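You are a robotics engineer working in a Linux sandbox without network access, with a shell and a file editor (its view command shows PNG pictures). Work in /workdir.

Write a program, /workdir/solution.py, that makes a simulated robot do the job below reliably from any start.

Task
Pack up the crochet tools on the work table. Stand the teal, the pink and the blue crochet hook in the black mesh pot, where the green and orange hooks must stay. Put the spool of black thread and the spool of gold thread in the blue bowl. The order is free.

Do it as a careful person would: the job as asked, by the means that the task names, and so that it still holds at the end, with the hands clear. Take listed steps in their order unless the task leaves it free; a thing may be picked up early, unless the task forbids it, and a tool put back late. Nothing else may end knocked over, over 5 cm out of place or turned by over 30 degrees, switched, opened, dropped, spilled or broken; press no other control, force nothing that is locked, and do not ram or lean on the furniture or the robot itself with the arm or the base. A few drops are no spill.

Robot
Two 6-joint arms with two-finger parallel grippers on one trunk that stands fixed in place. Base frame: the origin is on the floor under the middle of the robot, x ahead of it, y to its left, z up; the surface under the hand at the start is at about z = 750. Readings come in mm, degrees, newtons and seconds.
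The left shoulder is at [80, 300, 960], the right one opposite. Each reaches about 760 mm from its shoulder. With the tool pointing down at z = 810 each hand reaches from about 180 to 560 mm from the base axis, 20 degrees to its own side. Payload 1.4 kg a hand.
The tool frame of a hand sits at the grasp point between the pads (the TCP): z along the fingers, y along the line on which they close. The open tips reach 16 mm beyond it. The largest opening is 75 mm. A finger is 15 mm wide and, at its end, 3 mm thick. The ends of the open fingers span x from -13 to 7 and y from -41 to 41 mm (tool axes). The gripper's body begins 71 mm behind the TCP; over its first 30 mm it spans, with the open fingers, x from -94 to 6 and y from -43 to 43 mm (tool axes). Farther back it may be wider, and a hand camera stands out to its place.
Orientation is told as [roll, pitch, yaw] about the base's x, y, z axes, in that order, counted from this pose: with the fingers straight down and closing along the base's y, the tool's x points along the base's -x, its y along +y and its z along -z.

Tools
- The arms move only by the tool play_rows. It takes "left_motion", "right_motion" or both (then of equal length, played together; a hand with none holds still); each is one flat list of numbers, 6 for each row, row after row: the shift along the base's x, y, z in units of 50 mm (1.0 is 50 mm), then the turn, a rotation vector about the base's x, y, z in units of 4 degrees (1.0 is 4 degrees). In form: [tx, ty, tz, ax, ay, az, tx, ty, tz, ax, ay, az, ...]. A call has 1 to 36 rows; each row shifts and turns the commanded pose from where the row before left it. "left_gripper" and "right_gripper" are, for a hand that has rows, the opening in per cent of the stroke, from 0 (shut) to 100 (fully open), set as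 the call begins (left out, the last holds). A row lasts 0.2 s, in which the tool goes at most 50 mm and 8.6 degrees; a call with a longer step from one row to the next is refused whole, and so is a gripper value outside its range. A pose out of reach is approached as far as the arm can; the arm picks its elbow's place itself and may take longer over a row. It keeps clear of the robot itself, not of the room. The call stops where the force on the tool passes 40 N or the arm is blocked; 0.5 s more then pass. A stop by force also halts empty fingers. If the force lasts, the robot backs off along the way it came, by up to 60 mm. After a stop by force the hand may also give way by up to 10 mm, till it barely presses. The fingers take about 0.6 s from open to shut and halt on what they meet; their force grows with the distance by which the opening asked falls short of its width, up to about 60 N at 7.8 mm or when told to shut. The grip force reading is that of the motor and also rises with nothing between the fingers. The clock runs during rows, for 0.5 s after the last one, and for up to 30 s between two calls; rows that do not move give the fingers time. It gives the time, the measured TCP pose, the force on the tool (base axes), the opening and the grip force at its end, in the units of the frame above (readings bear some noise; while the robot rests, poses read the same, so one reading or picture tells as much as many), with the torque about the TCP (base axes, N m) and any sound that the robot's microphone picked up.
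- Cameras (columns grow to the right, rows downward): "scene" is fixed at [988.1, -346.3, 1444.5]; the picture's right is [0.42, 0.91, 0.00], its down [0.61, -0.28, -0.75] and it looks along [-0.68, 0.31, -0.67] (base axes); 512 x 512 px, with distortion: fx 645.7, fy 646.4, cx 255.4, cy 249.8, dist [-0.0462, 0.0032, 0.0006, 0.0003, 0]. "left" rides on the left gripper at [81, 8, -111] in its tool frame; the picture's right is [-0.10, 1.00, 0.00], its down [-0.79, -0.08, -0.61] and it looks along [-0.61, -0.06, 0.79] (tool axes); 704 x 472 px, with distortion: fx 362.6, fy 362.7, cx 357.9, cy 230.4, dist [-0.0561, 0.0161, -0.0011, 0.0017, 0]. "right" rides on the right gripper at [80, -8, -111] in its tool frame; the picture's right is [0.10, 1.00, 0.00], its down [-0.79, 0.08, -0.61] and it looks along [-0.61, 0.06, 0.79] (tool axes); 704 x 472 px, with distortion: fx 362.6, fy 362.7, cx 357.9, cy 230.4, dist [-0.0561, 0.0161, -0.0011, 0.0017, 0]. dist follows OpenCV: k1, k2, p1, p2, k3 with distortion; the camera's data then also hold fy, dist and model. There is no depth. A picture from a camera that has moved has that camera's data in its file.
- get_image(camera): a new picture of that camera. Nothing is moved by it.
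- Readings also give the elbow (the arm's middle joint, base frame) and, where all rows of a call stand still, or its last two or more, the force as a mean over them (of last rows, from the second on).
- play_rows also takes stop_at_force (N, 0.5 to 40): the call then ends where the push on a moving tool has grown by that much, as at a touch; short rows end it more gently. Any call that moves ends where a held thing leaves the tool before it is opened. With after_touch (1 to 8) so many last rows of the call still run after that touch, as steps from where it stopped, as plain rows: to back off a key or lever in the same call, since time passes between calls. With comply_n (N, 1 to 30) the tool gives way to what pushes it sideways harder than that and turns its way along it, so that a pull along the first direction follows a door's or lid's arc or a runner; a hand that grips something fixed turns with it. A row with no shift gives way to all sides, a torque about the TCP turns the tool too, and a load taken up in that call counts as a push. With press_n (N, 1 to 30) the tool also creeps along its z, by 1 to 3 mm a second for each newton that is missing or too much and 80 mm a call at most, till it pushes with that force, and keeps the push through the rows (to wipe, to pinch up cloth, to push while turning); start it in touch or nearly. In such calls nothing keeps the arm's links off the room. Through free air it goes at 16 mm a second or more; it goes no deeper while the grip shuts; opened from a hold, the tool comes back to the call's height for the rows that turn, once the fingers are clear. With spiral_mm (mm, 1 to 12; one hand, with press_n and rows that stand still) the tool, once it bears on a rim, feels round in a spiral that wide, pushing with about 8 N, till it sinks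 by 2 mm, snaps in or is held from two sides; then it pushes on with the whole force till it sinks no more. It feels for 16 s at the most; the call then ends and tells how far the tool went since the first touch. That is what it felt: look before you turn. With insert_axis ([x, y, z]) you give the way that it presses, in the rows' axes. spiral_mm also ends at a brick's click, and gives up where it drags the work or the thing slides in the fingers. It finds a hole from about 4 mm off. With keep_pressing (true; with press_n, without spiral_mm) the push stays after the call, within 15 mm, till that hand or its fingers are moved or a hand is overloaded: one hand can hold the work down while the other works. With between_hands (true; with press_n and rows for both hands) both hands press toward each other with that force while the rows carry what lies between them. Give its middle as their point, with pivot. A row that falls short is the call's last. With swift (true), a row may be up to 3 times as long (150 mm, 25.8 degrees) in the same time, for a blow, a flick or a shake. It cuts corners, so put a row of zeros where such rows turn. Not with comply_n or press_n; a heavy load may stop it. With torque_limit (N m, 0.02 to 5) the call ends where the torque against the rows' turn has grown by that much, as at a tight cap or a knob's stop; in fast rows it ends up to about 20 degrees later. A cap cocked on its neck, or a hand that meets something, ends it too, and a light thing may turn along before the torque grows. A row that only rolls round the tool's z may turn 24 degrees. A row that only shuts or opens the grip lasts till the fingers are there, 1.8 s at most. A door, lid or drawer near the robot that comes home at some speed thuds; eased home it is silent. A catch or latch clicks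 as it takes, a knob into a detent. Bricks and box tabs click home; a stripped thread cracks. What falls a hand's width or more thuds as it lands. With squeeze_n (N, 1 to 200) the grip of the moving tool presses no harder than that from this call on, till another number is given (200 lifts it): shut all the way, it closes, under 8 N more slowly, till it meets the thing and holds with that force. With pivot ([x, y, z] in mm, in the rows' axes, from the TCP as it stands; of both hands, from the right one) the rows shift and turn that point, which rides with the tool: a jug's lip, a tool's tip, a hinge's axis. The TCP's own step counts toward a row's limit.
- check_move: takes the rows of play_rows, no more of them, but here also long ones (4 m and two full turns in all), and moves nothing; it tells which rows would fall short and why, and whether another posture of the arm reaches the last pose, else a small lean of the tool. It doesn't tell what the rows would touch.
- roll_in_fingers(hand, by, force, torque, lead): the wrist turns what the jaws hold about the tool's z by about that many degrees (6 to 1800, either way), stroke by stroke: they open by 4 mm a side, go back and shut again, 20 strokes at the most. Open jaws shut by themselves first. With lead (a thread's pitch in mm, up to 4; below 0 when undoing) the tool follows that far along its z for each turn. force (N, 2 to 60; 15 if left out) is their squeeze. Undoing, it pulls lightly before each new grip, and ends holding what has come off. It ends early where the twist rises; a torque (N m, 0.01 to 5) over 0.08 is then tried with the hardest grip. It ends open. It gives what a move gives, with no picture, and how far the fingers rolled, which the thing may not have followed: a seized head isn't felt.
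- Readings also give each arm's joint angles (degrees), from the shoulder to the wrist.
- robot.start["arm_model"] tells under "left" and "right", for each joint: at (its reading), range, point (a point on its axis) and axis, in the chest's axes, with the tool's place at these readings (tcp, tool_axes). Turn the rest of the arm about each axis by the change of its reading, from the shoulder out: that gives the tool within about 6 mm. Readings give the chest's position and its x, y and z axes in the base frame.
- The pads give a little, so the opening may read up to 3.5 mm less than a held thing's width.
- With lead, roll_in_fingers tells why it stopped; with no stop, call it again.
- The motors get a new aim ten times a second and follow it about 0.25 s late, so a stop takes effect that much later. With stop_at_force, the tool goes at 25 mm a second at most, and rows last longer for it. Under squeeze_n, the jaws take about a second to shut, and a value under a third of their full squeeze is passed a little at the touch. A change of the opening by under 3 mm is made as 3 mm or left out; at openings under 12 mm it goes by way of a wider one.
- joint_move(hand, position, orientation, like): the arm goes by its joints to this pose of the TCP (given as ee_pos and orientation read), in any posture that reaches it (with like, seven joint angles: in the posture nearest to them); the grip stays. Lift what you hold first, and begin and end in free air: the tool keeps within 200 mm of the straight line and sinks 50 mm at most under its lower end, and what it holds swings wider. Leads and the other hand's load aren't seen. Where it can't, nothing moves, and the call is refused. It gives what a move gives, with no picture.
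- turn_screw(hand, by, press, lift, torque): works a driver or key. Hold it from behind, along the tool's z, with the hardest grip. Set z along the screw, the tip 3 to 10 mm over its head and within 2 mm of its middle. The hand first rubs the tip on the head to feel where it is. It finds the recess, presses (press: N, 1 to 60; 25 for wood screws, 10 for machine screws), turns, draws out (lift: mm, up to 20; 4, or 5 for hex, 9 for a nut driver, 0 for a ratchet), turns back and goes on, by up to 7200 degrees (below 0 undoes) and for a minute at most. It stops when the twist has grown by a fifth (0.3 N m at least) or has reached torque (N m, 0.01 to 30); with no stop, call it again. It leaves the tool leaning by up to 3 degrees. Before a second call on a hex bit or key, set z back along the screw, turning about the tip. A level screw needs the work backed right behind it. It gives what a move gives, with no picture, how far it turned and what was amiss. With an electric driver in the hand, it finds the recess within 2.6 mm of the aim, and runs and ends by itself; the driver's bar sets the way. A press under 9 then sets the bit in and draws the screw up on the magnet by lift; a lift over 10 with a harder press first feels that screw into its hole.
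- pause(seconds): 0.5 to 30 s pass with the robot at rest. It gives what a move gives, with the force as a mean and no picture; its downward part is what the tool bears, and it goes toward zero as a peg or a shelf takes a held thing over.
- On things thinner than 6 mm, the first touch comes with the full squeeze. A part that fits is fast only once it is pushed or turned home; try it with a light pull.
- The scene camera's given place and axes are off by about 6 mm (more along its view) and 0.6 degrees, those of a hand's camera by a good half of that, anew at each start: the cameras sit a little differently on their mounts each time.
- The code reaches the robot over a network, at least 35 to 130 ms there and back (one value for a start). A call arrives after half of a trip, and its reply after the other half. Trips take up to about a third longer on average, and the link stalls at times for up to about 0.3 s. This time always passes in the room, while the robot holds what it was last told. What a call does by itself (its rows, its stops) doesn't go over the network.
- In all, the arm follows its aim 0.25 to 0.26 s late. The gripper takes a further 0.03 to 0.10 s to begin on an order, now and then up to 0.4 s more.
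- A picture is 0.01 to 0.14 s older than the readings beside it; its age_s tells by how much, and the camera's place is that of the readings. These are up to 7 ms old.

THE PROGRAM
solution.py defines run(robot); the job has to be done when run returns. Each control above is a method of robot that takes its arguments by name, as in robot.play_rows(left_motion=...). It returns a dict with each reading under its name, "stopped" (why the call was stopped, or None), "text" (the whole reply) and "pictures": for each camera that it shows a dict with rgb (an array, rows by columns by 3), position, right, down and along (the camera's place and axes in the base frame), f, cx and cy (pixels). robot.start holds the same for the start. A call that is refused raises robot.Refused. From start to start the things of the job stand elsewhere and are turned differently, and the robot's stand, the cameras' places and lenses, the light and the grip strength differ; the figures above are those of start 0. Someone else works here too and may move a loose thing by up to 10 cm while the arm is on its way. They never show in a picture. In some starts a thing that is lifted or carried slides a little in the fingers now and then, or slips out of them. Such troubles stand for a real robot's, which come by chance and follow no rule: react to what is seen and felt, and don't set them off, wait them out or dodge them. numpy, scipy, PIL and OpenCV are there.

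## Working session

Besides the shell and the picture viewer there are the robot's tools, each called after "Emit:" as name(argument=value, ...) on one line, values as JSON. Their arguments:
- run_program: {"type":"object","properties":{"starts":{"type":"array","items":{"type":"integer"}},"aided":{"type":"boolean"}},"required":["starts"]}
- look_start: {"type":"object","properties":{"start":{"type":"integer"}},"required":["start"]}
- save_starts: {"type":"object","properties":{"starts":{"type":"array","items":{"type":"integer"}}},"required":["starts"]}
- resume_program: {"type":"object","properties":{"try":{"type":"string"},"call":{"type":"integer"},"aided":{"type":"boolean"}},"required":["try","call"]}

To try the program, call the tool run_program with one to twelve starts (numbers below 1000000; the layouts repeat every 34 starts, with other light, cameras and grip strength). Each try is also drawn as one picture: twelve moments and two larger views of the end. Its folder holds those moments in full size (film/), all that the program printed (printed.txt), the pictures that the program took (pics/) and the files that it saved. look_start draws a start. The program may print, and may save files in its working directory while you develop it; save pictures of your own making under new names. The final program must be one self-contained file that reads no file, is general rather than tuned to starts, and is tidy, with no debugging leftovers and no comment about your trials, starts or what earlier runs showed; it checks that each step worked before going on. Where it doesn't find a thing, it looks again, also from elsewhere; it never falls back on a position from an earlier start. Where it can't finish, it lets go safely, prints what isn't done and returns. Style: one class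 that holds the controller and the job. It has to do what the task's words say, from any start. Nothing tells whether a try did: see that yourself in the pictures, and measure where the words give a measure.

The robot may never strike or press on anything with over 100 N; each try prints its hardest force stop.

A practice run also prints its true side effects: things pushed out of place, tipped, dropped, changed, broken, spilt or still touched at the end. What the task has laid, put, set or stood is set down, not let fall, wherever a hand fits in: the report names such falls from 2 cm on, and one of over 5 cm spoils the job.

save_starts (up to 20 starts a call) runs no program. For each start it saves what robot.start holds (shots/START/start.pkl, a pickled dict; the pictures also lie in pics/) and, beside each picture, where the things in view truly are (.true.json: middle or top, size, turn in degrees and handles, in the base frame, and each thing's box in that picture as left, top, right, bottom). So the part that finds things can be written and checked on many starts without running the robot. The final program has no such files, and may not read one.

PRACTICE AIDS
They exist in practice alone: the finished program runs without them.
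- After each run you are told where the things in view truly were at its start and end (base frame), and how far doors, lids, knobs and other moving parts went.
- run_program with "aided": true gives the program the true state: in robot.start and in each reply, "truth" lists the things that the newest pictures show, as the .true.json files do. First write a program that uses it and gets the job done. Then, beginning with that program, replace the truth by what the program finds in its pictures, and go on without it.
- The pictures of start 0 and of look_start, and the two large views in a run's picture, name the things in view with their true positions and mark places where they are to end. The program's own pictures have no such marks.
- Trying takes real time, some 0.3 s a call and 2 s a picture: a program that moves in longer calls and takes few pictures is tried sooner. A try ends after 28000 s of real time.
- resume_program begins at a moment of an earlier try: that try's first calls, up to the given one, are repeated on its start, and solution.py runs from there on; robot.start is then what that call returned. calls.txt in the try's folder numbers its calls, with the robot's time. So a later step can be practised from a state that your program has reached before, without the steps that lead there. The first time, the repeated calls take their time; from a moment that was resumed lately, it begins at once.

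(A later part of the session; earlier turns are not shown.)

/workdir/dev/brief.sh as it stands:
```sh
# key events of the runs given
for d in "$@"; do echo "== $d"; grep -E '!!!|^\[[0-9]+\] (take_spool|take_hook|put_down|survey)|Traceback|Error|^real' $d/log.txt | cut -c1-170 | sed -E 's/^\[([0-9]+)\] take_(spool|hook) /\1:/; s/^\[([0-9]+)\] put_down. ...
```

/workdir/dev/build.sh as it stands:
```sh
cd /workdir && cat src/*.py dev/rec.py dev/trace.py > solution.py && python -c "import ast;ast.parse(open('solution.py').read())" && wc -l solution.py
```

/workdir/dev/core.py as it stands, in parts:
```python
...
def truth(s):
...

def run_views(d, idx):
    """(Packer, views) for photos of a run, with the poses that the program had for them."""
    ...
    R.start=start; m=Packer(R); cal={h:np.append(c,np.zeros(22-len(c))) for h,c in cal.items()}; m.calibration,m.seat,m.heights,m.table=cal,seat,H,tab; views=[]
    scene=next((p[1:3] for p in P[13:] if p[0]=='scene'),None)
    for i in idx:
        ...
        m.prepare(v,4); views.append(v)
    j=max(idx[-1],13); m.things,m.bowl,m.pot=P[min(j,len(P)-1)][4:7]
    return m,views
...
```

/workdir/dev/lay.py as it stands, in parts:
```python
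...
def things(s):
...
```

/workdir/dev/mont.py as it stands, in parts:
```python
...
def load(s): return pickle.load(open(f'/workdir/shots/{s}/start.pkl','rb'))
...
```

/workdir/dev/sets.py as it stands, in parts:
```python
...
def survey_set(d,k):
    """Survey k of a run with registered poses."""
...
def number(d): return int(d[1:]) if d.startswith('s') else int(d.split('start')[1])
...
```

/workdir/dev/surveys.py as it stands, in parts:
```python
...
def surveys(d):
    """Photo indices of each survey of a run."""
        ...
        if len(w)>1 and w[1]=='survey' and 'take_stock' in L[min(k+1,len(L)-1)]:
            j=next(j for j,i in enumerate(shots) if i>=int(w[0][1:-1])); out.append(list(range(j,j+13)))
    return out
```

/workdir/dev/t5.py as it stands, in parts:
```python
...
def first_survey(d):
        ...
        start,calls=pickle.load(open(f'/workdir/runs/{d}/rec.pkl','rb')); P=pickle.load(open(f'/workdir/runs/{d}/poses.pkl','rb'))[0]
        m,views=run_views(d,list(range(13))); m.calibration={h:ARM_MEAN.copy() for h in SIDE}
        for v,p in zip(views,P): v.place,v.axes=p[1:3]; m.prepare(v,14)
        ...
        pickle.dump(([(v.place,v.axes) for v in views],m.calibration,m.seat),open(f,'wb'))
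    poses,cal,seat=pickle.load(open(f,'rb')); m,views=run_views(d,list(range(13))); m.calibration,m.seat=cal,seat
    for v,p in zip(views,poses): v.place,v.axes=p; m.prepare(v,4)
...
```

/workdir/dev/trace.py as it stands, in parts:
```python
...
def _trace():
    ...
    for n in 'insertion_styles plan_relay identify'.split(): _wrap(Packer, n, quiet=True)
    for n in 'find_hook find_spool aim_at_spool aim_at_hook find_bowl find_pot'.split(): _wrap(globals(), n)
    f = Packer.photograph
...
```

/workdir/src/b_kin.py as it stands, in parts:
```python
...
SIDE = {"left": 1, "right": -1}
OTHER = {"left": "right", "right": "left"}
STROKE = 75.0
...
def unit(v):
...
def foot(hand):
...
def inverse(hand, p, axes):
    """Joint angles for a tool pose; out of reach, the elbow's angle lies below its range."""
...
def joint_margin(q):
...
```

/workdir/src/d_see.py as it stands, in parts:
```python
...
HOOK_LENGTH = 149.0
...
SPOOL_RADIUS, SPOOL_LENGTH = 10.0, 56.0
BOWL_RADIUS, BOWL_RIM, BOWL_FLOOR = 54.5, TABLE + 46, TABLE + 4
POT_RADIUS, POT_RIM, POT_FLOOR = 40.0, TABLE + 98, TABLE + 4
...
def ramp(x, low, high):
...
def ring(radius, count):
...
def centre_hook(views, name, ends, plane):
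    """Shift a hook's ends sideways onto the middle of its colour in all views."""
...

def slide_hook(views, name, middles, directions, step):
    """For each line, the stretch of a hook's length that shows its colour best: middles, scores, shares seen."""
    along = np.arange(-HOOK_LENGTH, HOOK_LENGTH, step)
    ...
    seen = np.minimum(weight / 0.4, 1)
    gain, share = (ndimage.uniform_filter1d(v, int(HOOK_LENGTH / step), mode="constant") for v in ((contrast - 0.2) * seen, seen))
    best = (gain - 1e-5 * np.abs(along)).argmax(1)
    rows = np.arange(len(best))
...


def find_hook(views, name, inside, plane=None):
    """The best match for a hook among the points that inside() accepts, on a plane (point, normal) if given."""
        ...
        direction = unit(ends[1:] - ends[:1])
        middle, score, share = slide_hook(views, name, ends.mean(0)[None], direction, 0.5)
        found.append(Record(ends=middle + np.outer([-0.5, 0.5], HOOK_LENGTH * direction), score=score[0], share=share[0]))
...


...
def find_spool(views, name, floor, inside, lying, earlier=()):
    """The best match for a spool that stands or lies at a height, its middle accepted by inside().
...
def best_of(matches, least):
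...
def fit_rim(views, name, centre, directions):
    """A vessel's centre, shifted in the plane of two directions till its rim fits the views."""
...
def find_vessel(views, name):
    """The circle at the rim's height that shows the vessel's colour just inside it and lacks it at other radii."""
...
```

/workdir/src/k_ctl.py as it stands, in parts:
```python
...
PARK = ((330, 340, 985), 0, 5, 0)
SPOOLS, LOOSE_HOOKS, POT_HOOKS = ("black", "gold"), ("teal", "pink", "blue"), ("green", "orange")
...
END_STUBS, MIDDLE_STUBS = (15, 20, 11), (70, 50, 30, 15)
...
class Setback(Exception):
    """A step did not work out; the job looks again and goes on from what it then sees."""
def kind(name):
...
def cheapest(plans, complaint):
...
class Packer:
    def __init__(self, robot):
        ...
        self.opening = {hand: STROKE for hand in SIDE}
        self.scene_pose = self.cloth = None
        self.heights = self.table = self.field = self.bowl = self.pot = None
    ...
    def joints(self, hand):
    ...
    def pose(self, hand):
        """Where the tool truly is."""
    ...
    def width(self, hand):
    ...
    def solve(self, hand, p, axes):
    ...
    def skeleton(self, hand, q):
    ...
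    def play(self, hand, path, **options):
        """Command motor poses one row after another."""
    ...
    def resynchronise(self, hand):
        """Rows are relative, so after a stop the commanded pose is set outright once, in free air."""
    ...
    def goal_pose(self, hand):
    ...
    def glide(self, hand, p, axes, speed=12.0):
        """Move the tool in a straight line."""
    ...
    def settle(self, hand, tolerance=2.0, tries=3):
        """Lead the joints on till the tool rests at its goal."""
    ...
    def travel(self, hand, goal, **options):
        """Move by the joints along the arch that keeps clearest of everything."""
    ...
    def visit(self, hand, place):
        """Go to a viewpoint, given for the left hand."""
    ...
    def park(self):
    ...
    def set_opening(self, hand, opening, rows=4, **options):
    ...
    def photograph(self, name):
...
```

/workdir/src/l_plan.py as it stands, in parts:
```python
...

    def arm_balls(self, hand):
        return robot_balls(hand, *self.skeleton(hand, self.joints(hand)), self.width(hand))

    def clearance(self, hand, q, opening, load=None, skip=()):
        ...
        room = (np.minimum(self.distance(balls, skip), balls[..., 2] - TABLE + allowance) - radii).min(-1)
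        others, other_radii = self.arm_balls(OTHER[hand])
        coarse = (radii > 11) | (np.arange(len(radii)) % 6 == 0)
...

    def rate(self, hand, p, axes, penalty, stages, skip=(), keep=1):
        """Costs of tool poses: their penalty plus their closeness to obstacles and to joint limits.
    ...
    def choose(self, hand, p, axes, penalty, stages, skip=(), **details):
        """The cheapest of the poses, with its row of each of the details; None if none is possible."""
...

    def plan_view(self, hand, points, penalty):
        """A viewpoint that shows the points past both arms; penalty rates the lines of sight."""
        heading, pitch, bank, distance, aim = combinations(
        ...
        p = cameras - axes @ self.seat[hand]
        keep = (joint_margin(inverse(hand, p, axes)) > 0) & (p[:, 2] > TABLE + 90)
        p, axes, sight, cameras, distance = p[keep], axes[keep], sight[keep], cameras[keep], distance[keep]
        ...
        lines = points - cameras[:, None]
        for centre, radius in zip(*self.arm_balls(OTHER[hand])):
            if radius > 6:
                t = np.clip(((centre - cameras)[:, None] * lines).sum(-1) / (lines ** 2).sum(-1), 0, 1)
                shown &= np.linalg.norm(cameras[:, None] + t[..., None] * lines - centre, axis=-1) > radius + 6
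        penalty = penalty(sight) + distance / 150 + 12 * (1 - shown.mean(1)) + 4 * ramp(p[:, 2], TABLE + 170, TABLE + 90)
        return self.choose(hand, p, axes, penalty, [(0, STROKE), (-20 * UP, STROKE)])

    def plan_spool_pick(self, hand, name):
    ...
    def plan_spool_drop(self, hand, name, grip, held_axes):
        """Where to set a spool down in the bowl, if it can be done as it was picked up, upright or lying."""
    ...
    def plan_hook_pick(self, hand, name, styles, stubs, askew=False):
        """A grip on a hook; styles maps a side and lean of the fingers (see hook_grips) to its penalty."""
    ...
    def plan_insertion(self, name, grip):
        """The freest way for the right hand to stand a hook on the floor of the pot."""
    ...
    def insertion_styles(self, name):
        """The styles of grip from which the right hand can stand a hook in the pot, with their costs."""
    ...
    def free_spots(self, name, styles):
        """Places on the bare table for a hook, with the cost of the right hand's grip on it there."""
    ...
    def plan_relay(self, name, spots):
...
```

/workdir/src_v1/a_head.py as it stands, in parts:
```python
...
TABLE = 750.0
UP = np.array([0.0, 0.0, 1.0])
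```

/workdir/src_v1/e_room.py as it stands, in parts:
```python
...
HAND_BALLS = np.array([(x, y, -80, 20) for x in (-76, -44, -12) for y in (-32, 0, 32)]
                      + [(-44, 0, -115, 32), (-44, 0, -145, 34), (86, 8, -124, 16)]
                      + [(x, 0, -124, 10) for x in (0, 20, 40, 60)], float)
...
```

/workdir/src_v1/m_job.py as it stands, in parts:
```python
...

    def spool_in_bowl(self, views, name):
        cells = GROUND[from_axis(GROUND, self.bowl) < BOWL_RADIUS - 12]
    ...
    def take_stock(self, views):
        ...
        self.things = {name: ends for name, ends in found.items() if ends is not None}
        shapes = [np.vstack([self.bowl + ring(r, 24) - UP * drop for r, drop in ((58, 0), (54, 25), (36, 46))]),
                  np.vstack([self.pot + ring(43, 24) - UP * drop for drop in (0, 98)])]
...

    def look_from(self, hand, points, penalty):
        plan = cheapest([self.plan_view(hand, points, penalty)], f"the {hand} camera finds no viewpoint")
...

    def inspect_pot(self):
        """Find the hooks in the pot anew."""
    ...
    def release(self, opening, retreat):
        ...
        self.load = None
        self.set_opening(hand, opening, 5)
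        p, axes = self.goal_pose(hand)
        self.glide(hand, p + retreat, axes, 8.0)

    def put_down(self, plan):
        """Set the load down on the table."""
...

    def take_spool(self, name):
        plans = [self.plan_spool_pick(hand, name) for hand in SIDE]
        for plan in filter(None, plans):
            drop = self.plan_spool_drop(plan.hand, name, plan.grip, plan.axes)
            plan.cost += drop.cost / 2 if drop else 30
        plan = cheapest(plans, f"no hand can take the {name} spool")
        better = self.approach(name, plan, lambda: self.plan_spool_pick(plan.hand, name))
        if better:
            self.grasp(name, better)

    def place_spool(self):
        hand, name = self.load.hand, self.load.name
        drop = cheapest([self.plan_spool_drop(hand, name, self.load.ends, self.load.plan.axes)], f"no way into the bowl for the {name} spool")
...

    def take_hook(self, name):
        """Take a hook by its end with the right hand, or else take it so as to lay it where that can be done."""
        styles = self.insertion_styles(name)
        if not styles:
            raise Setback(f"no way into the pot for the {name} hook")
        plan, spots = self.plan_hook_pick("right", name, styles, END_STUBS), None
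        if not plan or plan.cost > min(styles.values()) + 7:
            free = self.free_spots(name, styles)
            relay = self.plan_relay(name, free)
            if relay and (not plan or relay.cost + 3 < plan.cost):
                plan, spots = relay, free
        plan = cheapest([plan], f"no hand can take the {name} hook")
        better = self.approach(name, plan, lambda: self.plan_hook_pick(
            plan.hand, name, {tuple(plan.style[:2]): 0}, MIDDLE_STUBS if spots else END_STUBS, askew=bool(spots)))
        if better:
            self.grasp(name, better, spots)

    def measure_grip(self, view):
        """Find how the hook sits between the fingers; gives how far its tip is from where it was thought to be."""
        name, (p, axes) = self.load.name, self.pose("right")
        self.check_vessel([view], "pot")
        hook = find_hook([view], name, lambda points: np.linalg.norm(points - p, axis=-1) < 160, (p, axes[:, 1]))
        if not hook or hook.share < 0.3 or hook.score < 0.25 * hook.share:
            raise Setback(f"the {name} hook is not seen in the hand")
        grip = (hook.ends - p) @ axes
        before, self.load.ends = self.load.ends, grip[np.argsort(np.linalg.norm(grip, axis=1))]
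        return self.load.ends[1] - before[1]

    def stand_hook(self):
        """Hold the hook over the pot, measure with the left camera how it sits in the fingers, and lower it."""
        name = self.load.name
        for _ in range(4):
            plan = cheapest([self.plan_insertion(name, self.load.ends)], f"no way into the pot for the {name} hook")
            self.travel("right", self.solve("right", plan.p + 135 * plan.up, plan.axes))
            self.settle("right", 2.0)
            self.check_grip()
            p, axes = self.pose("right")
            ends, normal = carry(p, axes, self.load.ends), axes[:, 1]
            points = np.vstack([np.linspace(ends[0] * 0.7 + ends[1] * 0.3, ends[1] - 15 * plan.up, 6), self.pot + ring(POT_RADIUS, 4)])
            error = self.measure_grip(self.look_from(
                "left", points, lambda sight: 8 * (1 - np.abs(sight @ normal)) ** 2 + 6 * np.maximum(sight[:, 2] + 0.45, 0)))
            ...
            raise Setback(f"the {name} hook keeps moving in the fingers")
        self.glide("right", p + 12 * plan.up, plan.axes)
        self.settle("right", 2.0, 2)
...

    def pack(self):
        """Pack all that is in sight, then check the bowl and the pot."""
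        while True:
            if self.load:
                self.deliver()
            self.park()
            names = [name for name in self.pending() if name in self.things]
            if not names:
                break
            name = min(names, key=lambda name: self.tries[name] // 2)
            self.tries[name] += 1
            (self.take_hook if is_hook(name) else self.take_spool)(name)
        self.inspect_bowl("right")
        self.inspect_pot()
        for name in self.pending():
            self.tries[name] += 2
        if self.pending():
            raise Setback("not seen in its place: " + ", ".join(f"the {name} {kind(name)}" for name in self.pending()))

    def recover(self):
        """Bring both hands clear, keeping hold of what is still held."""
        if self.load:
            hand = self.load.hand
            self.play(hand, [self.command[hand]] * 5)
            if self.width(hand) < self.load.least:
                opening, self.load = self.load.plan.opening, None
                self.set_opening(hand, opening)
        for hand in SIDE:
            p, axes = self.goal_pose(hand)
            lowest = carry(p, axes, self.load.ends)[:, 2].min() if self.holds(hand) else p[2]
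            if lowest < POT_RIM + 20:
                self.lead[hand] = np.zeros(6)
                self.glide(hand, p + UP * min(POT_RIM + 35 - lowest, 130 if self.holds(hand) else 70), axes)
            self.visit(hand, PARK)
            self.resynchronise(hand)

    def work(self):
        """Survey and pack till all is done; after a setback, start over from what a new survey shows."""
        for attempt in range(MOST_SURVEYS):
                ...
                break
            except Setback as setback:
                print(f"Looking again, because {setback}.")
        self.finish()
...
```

```bash
cd /workdir; python - <<'EOF'
import re
def sub(path, old, new, count=1):
    s=open(path).read()
    assert old in s, (path, old[:60])
    open(path,'w').write(s.replace(old,new,count))
J='src/m_job.py'; P='src/l_plan.py'; K='src/k_ctl.py'; D='src/d_see.py'; E='src/e_room.py'
s=open(J).read()
a=s.index('    def spool_in_bowl'); b=s.index('        shapes = [np.vstack([self.bowl + ring(r, 24)')
s=s[:a]+'''    def vacant(self, points, name):
        """Which points are not taken up by the other spool."""
        others = [segment_distance(points, *self.things[other]) for other in SPOOLS if other != name and other in self.things]
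        return np.min([np.full(len(points), np.inf), *others], 0) > 1.4 * SPOOL_RADIUS

    def spool_in_bowl(self, views, name):
        def inside(points):
            return (from_axis(points, self.bowl) < 30) & self.vacant(points, name)

        steep = [view for view in views if unit(view.place - self.bowl)[2] > 0.6]
        return steep and best_of([find_spool(steep, name, BOWL_FLOOR, inside, False),
                                  find_spool(steep, name, BOWL_FLOOR + 2, inside, True)], 0.13)

    def spool_on_table(self, views, name):
        def inside(points):
            near = np.minimum(*(from_axis(points, foot(hand)) for hand in SIDE)) < 830
            return near & (from_axis(points, self.bowl) > BOWL_RADIUS - 10) & self.vacant(points, name)

        standing = best_of([find_spool(views, name, TABLE, inside, False)], 0.27)
        return standing or self.first_views and best_of([find_spool(views, name, TABLE, inside, True, self.first_views)], 0.2)

    def identify(self, views, name, packed):
        """The best match for a thing; what was packed before has to show clearly to count as being elsewhere."""
        if not is_hook(name):
            return best_of([self.spool_in_bowl(views, name), best_of([self.spool_on_table(views, name)], 0.4 * packed)], 0)
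        found = best_of([find_hook(views, name, self.around_pot)], 0.1 if packed or name in POT_HOOKS else 0.3)
        if name in LOOSE_HOOKS:
            found = best_of([found, best_of([self.hook_on_table(views, name)], 0.5 if packed else 0.3)], 0)
            if not found or found.score < 0.55 and not packed:
                found = best_of([found, find_hook(views, name, self.over_table)], 0.25)
        return found

    def take_stock(self, views):
        """Find the vessels and all things in a survey, and map the rest of the clutter."""
        bowl, pot = find_vessel(views, "bowl"), find_vessel(views, "pot")
        if min(bowl.score, pot.score) < 0.25:
            raise Setback("the bowl or the pot is not in sight")
        packed = [name for name in self.things if self.is_packed(name)]
        self.bowl, self.pot, self.things = bowl.centre, pot.centre, {}
        for name in SPOOLS[::-1] + LOOSE_HOOKS + POT_HOOKS:
            if not self.load or name != self.load.name:
                self.note(name, self.identify(views, name, name in packed))
        self.first_views = self.first_views or views
'''+s[b:]
a=s.index('    def look_from'); b=s.index('    def inspect_pot')
s=s[:a]+'''    def look_from(self, hand, points, penalty, coming=()):
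        plan = cheapest([self.plan_view(hand, points, penalty, coming)], f"the {hand} camera finds no viewpoint")
        self.travel(hand, self.solve(hand, plan.p, plan.axes), rest=2)
        self.set_opening(hand, STROKE)
        return self.photograph(hand)

    def check_vessel(self, views, name):
        """See that a vessel stands where it is thought to, and align each view that shows it well with it."""
        centre = self.pot if name == "pot" else self.bowl
        fits = [fit_rim([view], name, centre, frame(centre - view.place, [0.01, 0, 1])[:, 1:]) for view in views]
        if not best_of(fits, 0.55):
            raise Setback(f"the {name} is not where it was")
        for view, fit in zip(views, fits):
            if fit.score > 0.35:
                view.place = view.place + centre - fit.centre

    def inspect_bowl(self, hand):
        """Find the spools in the bowl anew."""
        self.visit(OTHER[hand], PARK)
        view = self.look_from(hand, self.bowl + ring(BOWL_RADIUS, 8), lambda sight: 8 * np.abs(sight[:, 2] + 0.85))
        views = [view, self.photograph("scene")]
        self.check_vessel(views, "bowl")
        names = [name for name in SPOOLS[::-1] if self.is_packed(name) or name not in self.things]
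        self.things = {name: ends for name, ends in self.things.items() if name not in names}
        for name in names:
            self.note(name, self.spool_in_bowl(views, name))

'''+s[b:]
a=s.index('    def take_spool'); b=s.index('    def place_spool')
s=s[:a]+'''    def take_spool(self, name):
        """Take a spool with the hand that suits it best; False if neither can."""
        plans = [plan for hand in SIDE if (plan := self.plan_spool_pick(hand, name))]
        for plan in plans:
            drop = self.plan_spool_drop(plan.hand, name, plan.grip, plan.axes)
            plan.cost += drop.cost / 2 if drop else 30
        plan = min(plans, key=lambda plan: plan.cost, default=None)
        if plan and (better := self.approach(name, plan, lambda: self.plan_spool_pick(plan.hand, name))):
            self.grasp(name, better)
        return bool(plan)

'''+s[b:]
a=s.index('    def take_hook'); b=s.index('        self.glide("right", p + 12 * plan.up, plan.axes)')
s=s[:a]+'''    def take_hook(self, name):
        """Take a hook by its end with the right hand, or else so as to lay it where that can be done; False if neither."""
        styles = self.insertion_styles(name)
        if not styles:
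            return False
        plan, spots = self.plan_hook_pick("right", name, styles, END_STUBS), None
        if not plan or plan.cost > min(styles.values()) + 7:
            free = self.free_spots(name, styles)
            relay = self.plan_relay(name, free)
            if relay and (not plan or relay.cost + 3 < plan.cost):
                plan, spots = relay, free
        if plan and (better := self.approach(name, plan, lambda: self.plan_hook_pick(
                plan.hand, name, {tuple(plan.style[:2]): 0}, MIDDLE_STUBS if spots else END_STUBS, askew=bool(spots)))):
            self.grasp(name, better, spots)
        return bool(plan)

    def measure_grip(self, view):
        """Find how the hook sits between the fingers; gives how far its tip is from where it was thought to be."""
        name, (p, axes) = self.load.name, self.pose("right")
        views = [view, self.photograph("scene")]
        self.check_vessel(views, "pot")
        hook = find_hook(views[:1], name, lambda points: np.linalg.norm(points - p, axis=-1) < 160, (p, axes[:, 1]))
        if not hook or hook.share < 0.3 or hook.score < 0.25 * hook.share:
            raise Setback(f"the {name} hook is not seen in the hand")
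        grip = (centre_hook(views, name, hook.ends, None) - p) @ axes
        before, self.load.ends = self.load.ends, grip[np.argsort(np.linalg.norm(grip, axis=1))]
        return self.load.ends[1] - before[1]

    def stand_hook(self):
        """Hold the hook over the pot, measure with the left camera how it sits in the fingers, and lower it."""
        name = self.load.name
        for _ in range(4):
            plan = cheapest([self.plan_insertion(name, self.load.ends)], f"no way into the pot for the {name} hook")
            self.travel("right", self.solve("right", plan.p + 135 * plan.up, plan.axes))
            self.settle("right", 2.0)
            self.check_grip()
            p, axes = self.pose("right")
            ends, normal = carry(p, axes, self.load.ends), axes[:, 1]
            points = np.vstack([np.linspace(ends[0] * 0.7 + ends[1] * 0.3, ends[1] - 15 * plan.up, 6), self.pot + ring(POT_RADIUS, 4)])
            coming = [self.solve("right", plan.p + offset, plan.axes) for offset in (65 * plan.up, 0, plan.retreat)]
            error = self.measure_grip(self.look_from(
                "left", points, lambda sight: 8 * (1 - np.abs(sight @ normal)) ** 2 + 10 * np.maximum(sight[:, 2] + 0.45, 0), coming))
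            if np.linalg.norm(error) > 8:
                continue
            p = plan.p - axes @ error
            for rise in (108, 75):
                self.glide("right", p + rise * plan.up, plan.axes)
                self.settle("right", 2.0, 2)
            error = self.measure_grip(self.photograph("left"))
            if np.linalg.norm(np.cross(axes @ error, plan.up)) < 8:
                break
            self.glide("right", p + 145 * plan.up, plan.axes)
        else:
            raise Setback(f"the {name} hook keeps moving in the fingers")
'''+s[b:]
a=s.index('    def pack(self)'); b=s.index('    def work(self)')
s=s[:a]+'''    def pack(self):
        """Pack all that is in sight and within reach, then check the bowl and the pot."""
        postponed = set()
        while True:
            if self.load:
                self.deliver()
            self.park()
            names = [name for name in self.pending() if name in self.things and name not in postponed]
            if not names:
                break
            name = min(names, key=lambda name: self.tries[name] // 2)
            self.tries[name] += 1
            if not (self.take_hook if is_hook(name) else self.take_spool)(name):
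                postponed.add(name)
        if not postponed:
            self.inspect_bowl("right")
            self.inspect_pot()
        for name in self.pending():
            self.tries[name] += 2
        if self.pending():
            raise Setback("not yet in its place: " + ", ".join(f"the {name} {kind(name)}" for name in self.pending()))

    def recover(self):
        """Bring both hands clear by the way they came, keeping hold of what is still held."""
        if self.load:
            hand = self.load.hand
            self.play(hand, [self.command[hand]] * 5)
            if self.width(hand) < self.load.least:
                opening, self.load = self.load.plan.opening, None
                self.set_opening(hand, opening)
        for hand in SIDE:
            if self.way_out[hand]:
                self.lead[hand] = np.zeros(6)
                self.glide(hand, *self.way_out[hand])
            self.visit(hand, PARK)
            self.resynchronise(hand)

'''+s[b:]
open(J,'w').write(s)
sub(J,'''        self.set_opening(hand, opening, 5)
        p, axes = self.goal_pose(hand)
        self.glide(hand, p + retreat, axes, 8.0)''','''        p, axes = self.goal_pose(hand)
        self.way_out[hand] = p + retreat, axes
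        self.set_opening(hand, opening, 5)
        self.glide(hand, *self.way_out[hand], 8.0)''')
sub(J,'''            except Setback as setback:
                print(f"Looking again''','''            except (Setback, ValueError) as setback:
                print(f"Looking again''')
sub(K,"self.scene_pose = self.cloth = None","self.scene_pose = self.cloth = self.first_views = None")
sub(P,'''    def arm_balls(self, hand):
        return robot_balls(hand, *self.skeleton(hand, self.joints(hand)), self.width(hand))
''','''    def arm_balls(self, hand, q):
        """The larger balls of an arm's shape."""
        balls, radii = robot_balls(hand, *self.skeleton(hand, q), self.width(hand))
        return balls[..., radii > 6, :], radii[radii > 6]

    def arm_gap(self, hand, balls, radii, other_angles):
        """By how much balls that move with one arm stay beyond the distance that is kept from the other."""
        coarse = (radii > 11) | (np.arange(len(radii)) % 6 == 0)
        balls, radii = balls[..., coarse, :], radii[coarse]
        return np.min([(np.linalg.norm(balls - centre, axis=-1) - radii).min(-1) - radius
                       for centre, radius in zip(*self.arm_balls(OTHER[hand], other_angles)) if radius > 8], 0) - 42
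''')
s=open(P).read()
a=s.index('        others, other_radii = self.arm_balls(OTHER[hand])'); b=s.index('    def rate(')
s=s[:a]+'''        return np.minimum(room, self.arm_gap(hand, balls, radii, self.joints(OTHER[hand])))

'''+s[b:]
open(P,'w').write(s)
sub(P,'''    def plan_view(self, hand, points, penalty):
        """A viewpoint that shows the points past both arms; penalty rates the lines of sight."""''','''    def plan_view(self, hand, points, penalty, coming):
        """A viewpoint that shows the points past both arms and is clear of the other arm's coming joint angles.

        The penalty is a function that rates the lines of sight.
        """''')
sub(P,"keep = (joint_margin(inverse(hand, p, axes)) > 0) & (p[:, 2] > TABLE + 90)","keep = (joint_margin(self.solve(hand, p, axes)) > 7) & (p[:, 2] > TABLE + 90)")
sub(P,'''        for centre, radius in zip(*self.arm_balls(OTHER[hand])):
            if radius > 6:
                t = np.clip(((centre - cameras)[:, None] * lines).sum(-1) / (lines ** 2).sum(-1), 0, 1)
                shown &= np.linalg.norm(cameras[:, None] + t[..., None] * lines - centre, axis=-1) > radius + 6
''','''        for centre, radius in zip(*self.arm_balls(OTHER[hand], self.joints(OTHER[hand]))):
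            t = np.clip(((centre - cameras)[:, None] * lines).sum(-1) / (lines ** 2).sum(-1), 0, 1)
            shown &= np.linalg.norm(cameras[:, None] + t[..., None] * lines - centre, axis=-1) > radius + 6
''')
sub(P,'''        return self.choose(hand, p, axes, penalty, [(0, STROKE), (-20 * UP, STROKE)])''','''        for q in coming:
            penalty += 45 * ramp(self.arm_gap(hand, *self.arm_balls(hand, self.solve(hand, p, axes)), q), 8, 0)
        return self.choose(hand, p, axes, penalty, [(0, STROKE), (-20 * UP, STROKE)])''')
sub(D,'''def slide_hook(views, name, middles, directions, step):
    """For each line, the stretch of a hook's length that shows its colour best: middles, scores, shares seen."""''','''def slide_hook(views, name, middles, directions, step, focus=0):
    """For each line, the stretch of a hook's length that shows its colour best: middles, scores, shares seen.

    The higher the focus, the more the stretch goes by the end that is seen best.
    """''')
sub(D,'''    gain, share = (ndimage.uniform_filter1d(v, int(HOOK_LENGTH / step), mode="constant") for v in ((contrast - 0.2) * seen, seen))
    best = (gain - 1e-5 * np.abs(along)).argmax(1)''','''    gain = (contrast - 0.2) * seen
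    vote, gain, share = (ndimage.uniform_filter1d(v, int(HOOK_LENGTH / step), mode="constant")
                         for v in (gain * (weight / (weight.max() + 1e-6)) ** focus, gain, seen))
    best = (vote - 1e-6 * np.abs(along)).argmax(1)''')
sub(D,"slide_hook(views, name, ends.mean(0)[None], direction, 0.5)","slide_hook(views, name, ends.mean(0)[None], direction, 0.5, focus=4)")
sub(E,"(86, 8, -124, 16)","(86, 8, -124, 14.5)")
sub('dev/trace.py',"find_bowl find_pot","find_vessel fit_rim")
sub('dev/surveys.py',"out.append(list(range(j,j+13)))","out.append(list(range(j,j+nshots(d))))")
sub('dev/core.py',"def run_views(d, idx):","def nshots(d): return 13 if int(os.path.basename(d)[:3])<=11 else 15\ndef run_views(d, idx):")
sub('dev/core.py',"P[13:] if","P[nshots(d):] if")
sub('dev/core.py',"j=max(idx[-1],13)","j=max(idx[-1],nshots(d))")
sub('dev/t5.py',"list(range(13))); m.calibration={","list(range(nshots(d)))); m.calibration={")
sub('dev/t5.py',"run_views(d,list(range(13))); m.calibration,m.seat","run_views(d,list(range(nshots(d)))); m.calibration,m.seat")
EOF
sh dev/build.sh
cat > dev/t14.py <<'EOF'
from sets import *
import time
for d,k in [('s0',0),('011_start7',0),('011_start16',3),('011_start3',3),('011_start7',3)]:
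    m,views=survey_set(d,k); m.load=None; m.first_views=survey_set(d,0)[1] if k else None; m.things={}; t=time.time(); m.take_stock(views); T=truth(number(d))
    print(d,k,f'{time.time()-t:.0f}s',*[f"{n}{'*' if m.is_packed(n) else ''} {e.mean(0)-(T[n]['centre'] if T[n] else 0)}" for n,e in m.things.items()])
EOF
cd dev; python t14.py
```

```text
1748 solution.py
s0 0 8s gold [-2.3 -1.7  0. ] black [-3.6 -1.3  0. ] teal [-3.7 -3.1  0. ] pink [-3.4  1.5  0.2] blue [-3.7  0.2  0. ] green* [-5.   0.5  0.7] orange* [-4.4 -0.7 -0.3]
011_start7 0 8s gold [ 4.4 -5.  -0. ] black [ 1.2 -6.  -0. ] teal [ 1.6 -5.7  0. ] pink [ 2.7 -3.   0.2] blue [ 1.7 -6.1  0. ] green* [ 1.3 -3.8  0.1] orange* [ 1.8 -4.3  0.7]
011_start16 3 19s gold* [ -35.8 -316.8    4. ] black* [-130.7 -198.9    4. ] teal* [  83.  -320.3   71.4] pink [12.5 84.9  0.2] blue [-5.   3.2  0. ] green* [-2.4  3.8  1.1] orange* [ 1.7  2.1 -1.1]
011_start3 3 27s gold* [-177.2 -209.2    4. ] black* [-171.5 -138.4    4. ] pink [ 4.  -1.7  0.5] blue [ 3.8 -2.7  0. ] green* [ 3.6 -0.9  0.4] orange* [ 4.3 -2.6 -1.3]
011_start7 3 25s gold* [ -99.  -145.7    4. ] black [ 48.3   7.  -18. ] teal* [ 108.  -359.8   63.3] pink* [206.7 -91.8  67.1] blue [ 59.  -32.9   0. ] green [ -0.9 -22.1 -26.2] orange* [ 1.6 -4.6  0.2]
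```

Emit:
run_program(starts=[2,3,5,6])

```text
start 2: the program ran to its end; ended at 2189 s after 909 calls; force stops 0; side effects: none; picture: runs/013_start2/film.png
truly, at the start (base frame, mm): crochet hook middle [520.0, 124.0, 752.0], turned 90.0 degrees; hook pot middle [620.0, -220.0, 799.0], turned 0.0 degrees; crochet hook middle [437.0, 133.0, 752.0], turned 95.0 degrees; crochet hook middle [465.0, 103.0, 753.0], turned 90.0 degrees; thread spool middle [713.0, 93.0, 778.0], turned 52.0 degrees; sorting bowl middle [510.0, -90.0, 773.0], turned 0.0 degrees; thread spool middle [504.0, 15.0, 778.0], turned -6.0 degrees; crochet hook middle [611.0, -210.0, 817.0], turned 95.0 degrees; crochet hook middle [627.0, -209.0, 817.0], turned 96.0 degrees; fringed eye patch middle [696.0, 279.0, 752.0], its own corners [[581.0, 226.0, 752.0], [778.0, 174.0, 752.0], [815.0, 316.0, 752.0], [623.0, 391.0, 752.0]], 100% lying open; yarn end middle [692.0, -212.0, 751.0]; wool needle middle [565.0, 40.0, 751.0], turned 158.0 degrees; banded yarn skein middle [662.0, -95.0, 774.0]; part-used yarn skein middle [736.0, -128.0, 769.0]; yarn skein middle [653.0, 9.0, 770.0]; yarn tangle middle [760.0, -62.0, 762.0]
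truly, at the end (base frame, mm): crochet hook middle [606.0, -205.0, 818.0], turned -107.0 degrees; hook pot middle [620.0, -220.0, 799.0], turned 0.0 degrees; crochet hook middle [439.0, 134.0, 752.0], turned 92.0 degrees; crochet hook middle [609.0, -211.0, 820.0], turned -99.0 degrees; thread spool middle [519.0, -93.0, 782.0], turned 29.0 degrees; sorting bowl middle [510.0, -90.0, 773.0], turned 0.0 degrees; thread spool middle [494.0, -79.0, 782.0], turned 1.0 degrees; crochet hook middle [618.0, -209.0, 816.0], turned 87.0 degrees; crochet hook middle [627.0, -209.0, 817.0], turned 94.0 degrees; fringed eye patch middle [696.0, 279.0, 752.0], its own corners [[581.0, 226.0, 752.0], [778.0, 174.0, 752.0], [815.0, 316.0, 752.0], [623.0, 391.0, 752.0]], 100% lying open; yarn end middle [692.0, -212.0, 751.0]; wool needle middle [565.0, 40.0, 751.0], turned 158.0 degrees
Looking again, because the pink hook is not where it was.
Looking again, because the left camera finds no viewpoint.
Looking again, because the left camera finds no viewpoint.
Looking again, because the left camera finds no viewpoint.
Looking again, because the left camera finds no viewpoint.
Looking again, because the left camera finds no viewpoint.
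Looking again, because the left camera finds no viewpoint.
Looking again, because the left camera finds no viewpoint.
Looking again, because the left camera finds no viewpoint.
Looking again, because the left camera finds no viewpoint.
Looking again, because the left camera finds no viewpoint.
Looking again, because the left camera finds no viewpoint.
Looking again, because the left camera finds no viewpoint.
Looking again, because the left camera finds no viewpoint.
Looking again, because the left camera finds no viewpoint.
Looking again, because the left camera finds no viewpoint.
Looking again, because not yet in its place: the teal hook.
Looking again, because not yet in its place: the teal hook.
Not done, or not seen in its place: the teal hook, the pink hook.

start 3: the program ran to its end; ended at 618 s after 272 calls; force stops 0; side effects: none; picture: runs/013_start3/film.png
truly, at the start (base frame, mm): crochet hook middle [470.0, 74.0, 752.0], turned 90.0 degrees; hook pot middle [570.0, -270.0, 799.0], turned 0.0 degrees; crochet hook middle [390.0, 25.0, 752.0], turned 90.0 degrees; crochet hook middle [430.0, 45.0, 753.0], turned 90.0 degrees; thread spool middle [660.0, 10.0, 778.0], turned 61.0 degrees; sorting bowl middle [475.0, -131.0, 773.0], turned -79.0 degrees; thread spool middle [642.0, 65.0, 778.0], turned 82.0 degrees; crochet hook middle [561.0, -260.0, 817.0], turned 95.0 degrees; crochet hook middle [577.0, -259.0, 817.0], turned 96.0 degrees; yarn end middle [642.0, -262.0, 751.0]; banded yarn skein middle [612.0, -145.0, 774.0]; fringed eye patch middle [646.0, 229.0, 752.0], its own corners [[531.0, 176.0, 752.0], [728.0, 124.0, 752.0], [765.0, 266.0, 752.0], [573.0, 341.0, 752.0]], 100% lying open; part-used yarn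 skein middle [686.0, -178.0, 769.0]; wool needle middle [515.0, -10.0, 751.0], turned 158.0 degrees; yarn skein middle [603.0, -41.0, 770.0]; yarn tangle middle [710.0, -112.0, 762.0]
truly, at the end (base frame, mm): crochet hook middle [556.0, -250.0, 822.0], turned -108.0 degrees; hook pot middle [570.0, -270.0, 799.0], turned 0.0 degrees; crochet hook middle [554.0, -259.0, 818.0], turned -90.0 degrees; crochet hook middle [581.0, -245.0, 826.0], turned -61.0 degrees; thread spool middle [490.0, -127.0, 782.0], turned 60.0 degrees; sorting bowl middle [475.0, -131.0, 773.0], turned -79.0 degrees; thread spool middle [460.0, -140.0, 782.0], turned 73.0 degrees; crochet hook middle [565.0, -260.0, 817.0], turned 90.0 degrees; crochet hook middle [575.0, -259.0, 816.0], turned 97.0 degrees; yarn end middle [642.0, -262.0, 751.0]; banded yarn skein middle [612.0, -145.0, 774.0]; fringed eye patch middle [646.0, 229.0, 752.0], its own corners [[531.0, 176.0, 752.0], [728.0, 124.0, 752.0], [765.0, 266.0, 752.0], [573.0, 341.0, 752.0]], 100% lying open; wool needle middle [515.0, -10.0, 751.0], turned 158.0 degrees; part-used yarn skein middle [686.0, -178.0, 769.0]
Looking again, because the teal hook is not between the fingers.
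Looking again, because the pink hook is not where it was.
All is packed.

start 5: the program ran to its end; ended at 2116 s after 900 calls; force stops 0; side effects: none; picture: runs/013_start5/film.png
truly, at the start (base frame, mm): crochet hook middle [604.0, 132.0, 752.0], turned 94.0 degrees; hook pot middle [670.0, -270.0, 799.0], turned 0.0 degrees; crochet hook middle [466.0, 69.0, 752.0], turned 99.0 degrees; crochet hook middle [548.0, 38.0, 753.0], turned 85.0 degrees; thread spool middle [759.0, 87.0, 778.0], turned -57.0 degrees; sorting bowl middle [560.0, -140.0, 773.0], turned 0.0 degrees; thread spool middle [736.0, 28.0, 778.0], turned 4.0 degrees; crochet hook middle [661.0, -260.0, 817.0], turned 95.0 degrees; crochet hook middle [677.0, -259.0, 817.0], turned 96.0 degrees; banded yarn skein middle [712.0, -145.0, 774.0]; yarn end middle [742.0, -262.0, 751.0]; fringed eye patch middle [746.0, 229.0, 752.0], its own corners [[631.0, 176.0, 752.0], [828.0, 124.0, 752.0], [865.0, 266.0, 752.0], [673.0, 341.0, 752.0]], 100% lying open; wool needle middle [615.0, -10.0, 751.0], turned 158.0 degrees; yarn skein middle [703.0, -41.0, 770.0]; part-used yarn skein middle [786.0, -178.0, 769.0]
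truly, at the end (base frame, mm): crochet hook middle [508.0, 112.0, 752.0], turned 90.0 degrees; hook pot middle [670.0, -270.0, 799.0], turned 0.0 degrees; crochet hook middle [674.0, -283.0, 818.0], turned 66.0 degrees; crochet hook middle [553.0, 41.0, 753.0], turned 83.0 degrees; thread spool middle [565.0, -152.0, 782.0], turned -77.0 degrees; sorting bowl middle [560.0, -140.0, 773.0], turned 0.0 degrees; thread spool middle [547.0, -125.0, 782.0], turned -63.0 degrees; crochet hook middle [661.0, -260.0, 817.0], turned 95.0 degrees; crochet hook middle [673.0, -259.0, 816.0], turned 98.0 degrees
Looking again, because the gold spool is not where it was.
Looking again, because the left camera finds no viewpoint.
Looking again, because the left camera finds no viewpoint.
Looking again, because the left camera finds no viewpoint.
Looking again, because the left camera finds no viewpoint.
Looking again, because the left camera finds no viewpoint.
Looking again, because the left camera finds no viewpoint.
Looking again, because the left camera finds no viewpoint.
Looking again, because the left camera finds no viewpoint.
Looking again, because the left camera finds no viewpoint.
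Looking again, because the left camera finds no viewpoint.
Looking again, because the left camera finds no viewpoint.
Looking again, because the left camera finds no viewpoint.
Looking again, because the left camera finds no viewpoint.
Looking again, because the left camera finds no viewpoint.
Looking again, because the left camera finds no viewpoint.
Looking again, because the left camera finds no viewpoint.
Looking again, because the left camera finds no viewpoint.
Not done, or not seen in its place: the teal hook, the blue hook.

start 6: the program ran to its end; ended at 522 s after 245 calls; force stops 0; side effects: none; picture: runs/013_start6/film.png
truly, at the start (base frame, mm): crochet hook middle [570.0, 74.0, 752.0], turned 90.0 degrees; hook pot middle [670.0, -270.0, 799.0], turned 0.0 degrees; crochet hook middle [468.0, 41.0, 752.0], turned 88.0 degrees; crochet hook middle [545.0, 68.0, 753.0], turned 95.0 degrees; thread spool middle [740.0, 30.0, 778.0], turned -18.0 degrees; sorting bowl middle [564.0, -119.0, 773.0], turned -4.0 degrees; thread spool middle [593.0, 33.0, 778.0], turned 114.0 degrees; crochet hook middle [661.0, -260.0, 817.0], turned 95.0 degrees; crochet hook middle [677.0, -259.0, 817.0], turned 96.0 degrees; banded yarn skein middle [712.0, -145.0, 774.0]; yarn end middle [742.0, -262.0, 751.0]; fringed eye patch middle [746.0, 229.0, 752.0], its own corners [[631.0, 176.0, 752.0], [828.0, 124.0, 752.0], [865.0, 266.0, 752.0], [673.0, 341.0, 752.0]], 100% lying open; wool needle middle [615.0, -10.0, 751.0], turned 158.0 degrees; yarn skein middle [703.0, -41.0, 770.0]; part-used yarn skein middle [786.0, -178.0, 769.0]
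truly, at the end (base frame, mm): crochet hook middle [676.0, -283.0, 816.0], turned 71.0 degrees; hook pot middle [670.0, -270.0, 799.0], turned 0.0 degrees; crochet hook middle [662.0, -286.0, 822.0], turned 111.0 degrees; crochet hook middle [681.0, -254.0, 820.0], turned 110.0 degrees; thread spool middle [575.0, -123.0, 782.0], turned -37.0 degrees; sorting bowl middle [564.0, -119.0, 773.0], turned -4.0 degrees; thread spool middle [545.0, -118.0, 782.0], turned 87.0 degrees; crochet hook middle [662.0, -260.0, 817.0], turned 95.0 degrees; crochet hook middle [672.0, -259.0, 816.0], turned 100.0 degrees
All is packed.
```

```bash
cd /workdir; sh dev/brief.sh runs/013_start3 runs/013_start6; grep -n -B7 -m2 'finds no viewpoint' runs/013_start2/log.txt | cut -c1-230;  grep -n -B7 -m1 'finds no viewpoint' runs/013_start5/log.txt | cut -c1-230; grep -h "plan_view left" runs/013_*/log.txt | grep -v None | cut -c1-150
```

```text
== runs/013_start3
0:SURVEY 35:black 60:gold 83:teal !!! [91] check_grip: the teal hook is not between the fingers 97:SURVEY 129:teal 158:pink 161:pink !!! [163] approach: the pink hook is not where it was 166:SURVEY 197:blue 230:pink real 588.8792040348053 cpu 108.788054934 
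== runs/013_start6
0:SURVEY 35:black 58:gold 82:teal 94:LAY 104:teal 140:pink 175:blue 188:LAY 198:blue real 476.13861322402954 cpu 51.22844231 
323-  [215] glide right [436.8,71.9,837.5] -> at[435.2,70.4,830.3] err[-1.5,-1.4,-7.2] rot1.0 w3.1 g24 F[1.1,-0.1,-2.]
324-take_hook pink -> True
325-[215] stand_hook 
326- plan_insertion pink [19.,0.,8.5,-118.1,0.,66.7] -> <right p[573.1,-214.5,891.1] hd-56 pit60 yt-8 c3.8 up=[-0.1,-0.2,1.] gap=5.33>
327- [216] travel right -> at[562.6,-241.9,1020.8] err[-2.2,-1.7,-2.6] rot0.6 w3.1 g24 F[-8.4,-6.3,-2.1]
328- [217] settle right 2.00 -> at[565.,-240.5,1021.8] err[0.2,-0.3,-1.6] rot0.6 w3.1 g24 F[-8.4,-6.1,-1.5]
329- plan_view left [574.2,-247.7,989.8,575.4,-243.2,966.4,576.7,-238.6,943.] -> None
330:!!! [217] stand_hook: the left camera finds no viewpoint
--
343- identify green True -> <ends=[622.7,-258.3,747.2,619.1,-171.7,868.4] score=0.39 share=1.00>
344- identify orange True -> <ends=[609.,-253.7,755.1,614.4,-165.8,875.3] score=0.48 share=1.00>
345-[252] stand_hook 
346- plan_insertion pink [19.,0.,8.5,-118.1,0.,66.7] -> <right p[573.3,-214.1,891.1] hd-56 pit60 yt-8 c3.8 up=[-0.1,-0.2,1.] gap=5.33>
347- [253] travel right -> at[566.6,-237.6,1022.9] err[1.7,2.1,-0.5] rot1.0 w3.1 g24 F[-1.3,-1.5,0.]
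348- [254] settle right 2.00 -> at[566.3,-238.5,1023.4] err[1.3,1.2,0.] rot0.6 w3.1 g24 F[0.2,0.4,0.9]
349- plan_view left [576.,-245.5,991.5,577.6,-240.8,968.2,579.2,-236.2,944.8] -> None
350:!!! [254] stand_hook: the left camera finds no viewpoint
194-  [156] glide right [510.3,46.2,837.4] -> at[509.5,46.6,832.5] err[-0.7,0.5,-4.8] rot0.5 w2.6 g28 F[-0.8,-1.,-1.4]
195-take_hook teal -> True
196-[156] stand_hook 
197- plan_insertion teal [18.6,0.,7.,-110.5,0.,81.5] -> <right p[641.2,-266.8,892.5] hd-54 pit53 yt-9 c4.0 up=[-0.1,-0.2,1.] gap=7.57>
198- [157] travel right -> at[628.8,-293.1,1021.4] err[-1.8,-0.6,-3.1] rot0.7 w2.6 g28 F[-6.7,-2.7,-1.3]
199- [159] settle right 2.00 -> at[631.3,-292.8,1023.8] err[0.7,-0.3,-0.8] rot0.2 w2.6 g28 F[-8.8,-4.3,-1.7]
200- plan_view left [641.3,-299.9,990.4,643.2,-295.5,967.,645.,-291.,943.6] -> None
201:!!! [159] stand_hook: the left camera finds no viewpoint
  plan_view left [559.,-90.,796.,543.1,-51.4,796.,504.5,-35.5,796.] -> <left p[450.8,-4.8,973.] hd-64 pit31 yt-30 c2.3 >
  plan_view left [559.,-90.,796.,543.1,-51.4,796.,504.5,-35.5,796.] -> <left p[450.8,-4.8,973.] hd-64 pit31 yt-30 c2.3 >
 plan_view left [585.4,-204.,995.1,585.9,-206.5,971.4,586.4,-208.9,947.6] -> <left p[456.6,-143.3,1029.8] hd-31 pit48 yt-30 c2.5 >
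  plan_view left [653.4,-219.5,848.,633.4,-184.8,848.,593.4,-184.8,848.] -> <left p[550.3,-55.3,944.3] hd-67 pit56 yt30 c2.4 >
 plan_view left [575.9,-191.8,990.5,577.8,-196.5,967.2,579.7,-201.1,943.8] -> <left p[453.,-139.3,1027.6] hd-31 pit48 yt-30 c2.6 >
  plan_view left [653.3,-219.6,848.,633.3,-185.,848.,593.3,-185.,848.] -> <left p[550.2,-55.5,944.3] hd-67 pit56 yt30 c2.5 >
 plan_view left [653.2,-219.5,848.,633.2,-184.9,848.,593.2,-184.9,848.] -> <left p[362.5,-169.3,935.4] hd-16 pit64 yt-30 c4.1 >
 plan_view left [653.6,-219.3,848.,633.6,-184.7,848.,593.6,-184.7,848.] -> <left p[362.9,-169.2,935.4] hd-16 pit64 yt-30 c4.1 >
 plan_view left [549.4,-232.4,990.,549.3,-237.4,966.6,549.3,-242.4,943.3] -> <left p[435.,-151.5,1030.6] hd-46 pit48 yt-30 c2.6 >
  plan_view left [614.,-271.3,848.,594.,-236.7,848.,554.,-236.7,848.] -> <left p[395.3,-234.1,920.5] hd-31 pit48 yt-30 c2.4 >
 plan_view left [579.5,-226.6,991.3,581.3,-231.2,968.,583.,-235.7,944.6] -> <left p[384.8,-126.4,1034.9] hd-56 pit41 yt-30 c3.1 >
  plan_view left [613.9,-271.5,848.,593.9,-236.8,848.,553.9,-236.8,848.] -> <left p[395.2,-234.2,920.5] hd-31 pit48 yt-30 c2.4 >
 plan_view left [537.4,-244.1,990.,539.1,-248.6,966.6,540.9,-253.1,943.3] -> <left p[430.4,-157.9,1030.6] hd-46 pit48 yt-30 c2.8 >
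  plan_view left [613.9,-271.5,848.,593.9,-236.8,848.,553.9,-236.8,848.] -> <left p[395.2,-234.2,920.5] hd-31 pit48 yt-30 c2.4 >
 plan_view left [613.9,-271.5,848.,593.9,-236.8,848.,553.9,-236.8,848.] -> <left p[395.2,-234.2,920.5] hd-31 pit48 yt-30 c2.4 >
  plan_view left [622.2,-141.2,796.,606.2,-102.7,796.,567.7,-86.7,796.] -> <left p[497.6,-72.9,978.1] hd-49 pit31 yt-30 c2.4 >
 plan_view left [714.,-301.4,988.7,712.,-296.9,965.3,710.,-292.5,942.] -> <left p[556.4,-82.3,1023.8] hd-52 pit56 yt30 c4.4 >
  plan_view left [717.3,-271.7,848.,697.3,-237.,848.,657.3,-237.,848.] -> <left p[567.4,-129.7,944.2] hd-52 pit56 yt30 c2.4 >
  plan_view left [612.4,-122.,796.,596.4,-83.4,796.,557.9,-67.5,796.] -> <left p[469.4,-51.6,972.3] hd-30 pit30 yt30 c2.4 >
 plan_view left [699.8,-300.7,990.5,697.9,-296.1,967.1,696.1,-291.6,943.8] -> <left p[542.2,-76.6,1023.2] hd-52 pit56 yt30 c4.3 >
  plan_view left [702.5,-271.6,848.,682.5,-237.,848.,642.5,-237.,848.] -> <left p[552.6,-124.5,942.5] hd-52 pit56 yt30 c2.3 >
 plan_view left [626.3,-300.4,986.3,628.,-296.,962.9,629.7,-291.6,939.5] -> <left p[582.9,-25.2,983.3] hd-74 pit64 yt30 c39.2 >
  plan_view left [702.5,-271.6,848.,682.5,-237.,848.,642.5,-237.,848.] -> <left p[552.6,-124.5,942.5] hd-52 pit56 yt30 c2.3 >
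 plan_view left [685.3,-233.,992.3,685.2,-238.,968.9,685.,-243.,945.6] -> <left p[518.,-76.1,1041.3] hd-48 pit52 yt15 c3.7 >
 plan_view left [686.,-232.7,992.9,686.1,-237.7,969.6,686.3,-242.7,946.2] -> <left p[518.8,-75.9,1041.6] hd-48 pit52 yt15 c3.7 >
  plan_view left [702.5,-271.6,848.,682.5,-237.,848.,642.5,-237.,848.] -> <left p[552.6,-124.5,942.5] hd-52 pit56 yt30 c2.2 >
 plan_view left [702.5,-271.6,848.,682.5,-237.,848.,642.5,-237.,848.] -> <left p[552.6,-124.5,942.5] hd-52 pit56 yt30 c2.3 >
```

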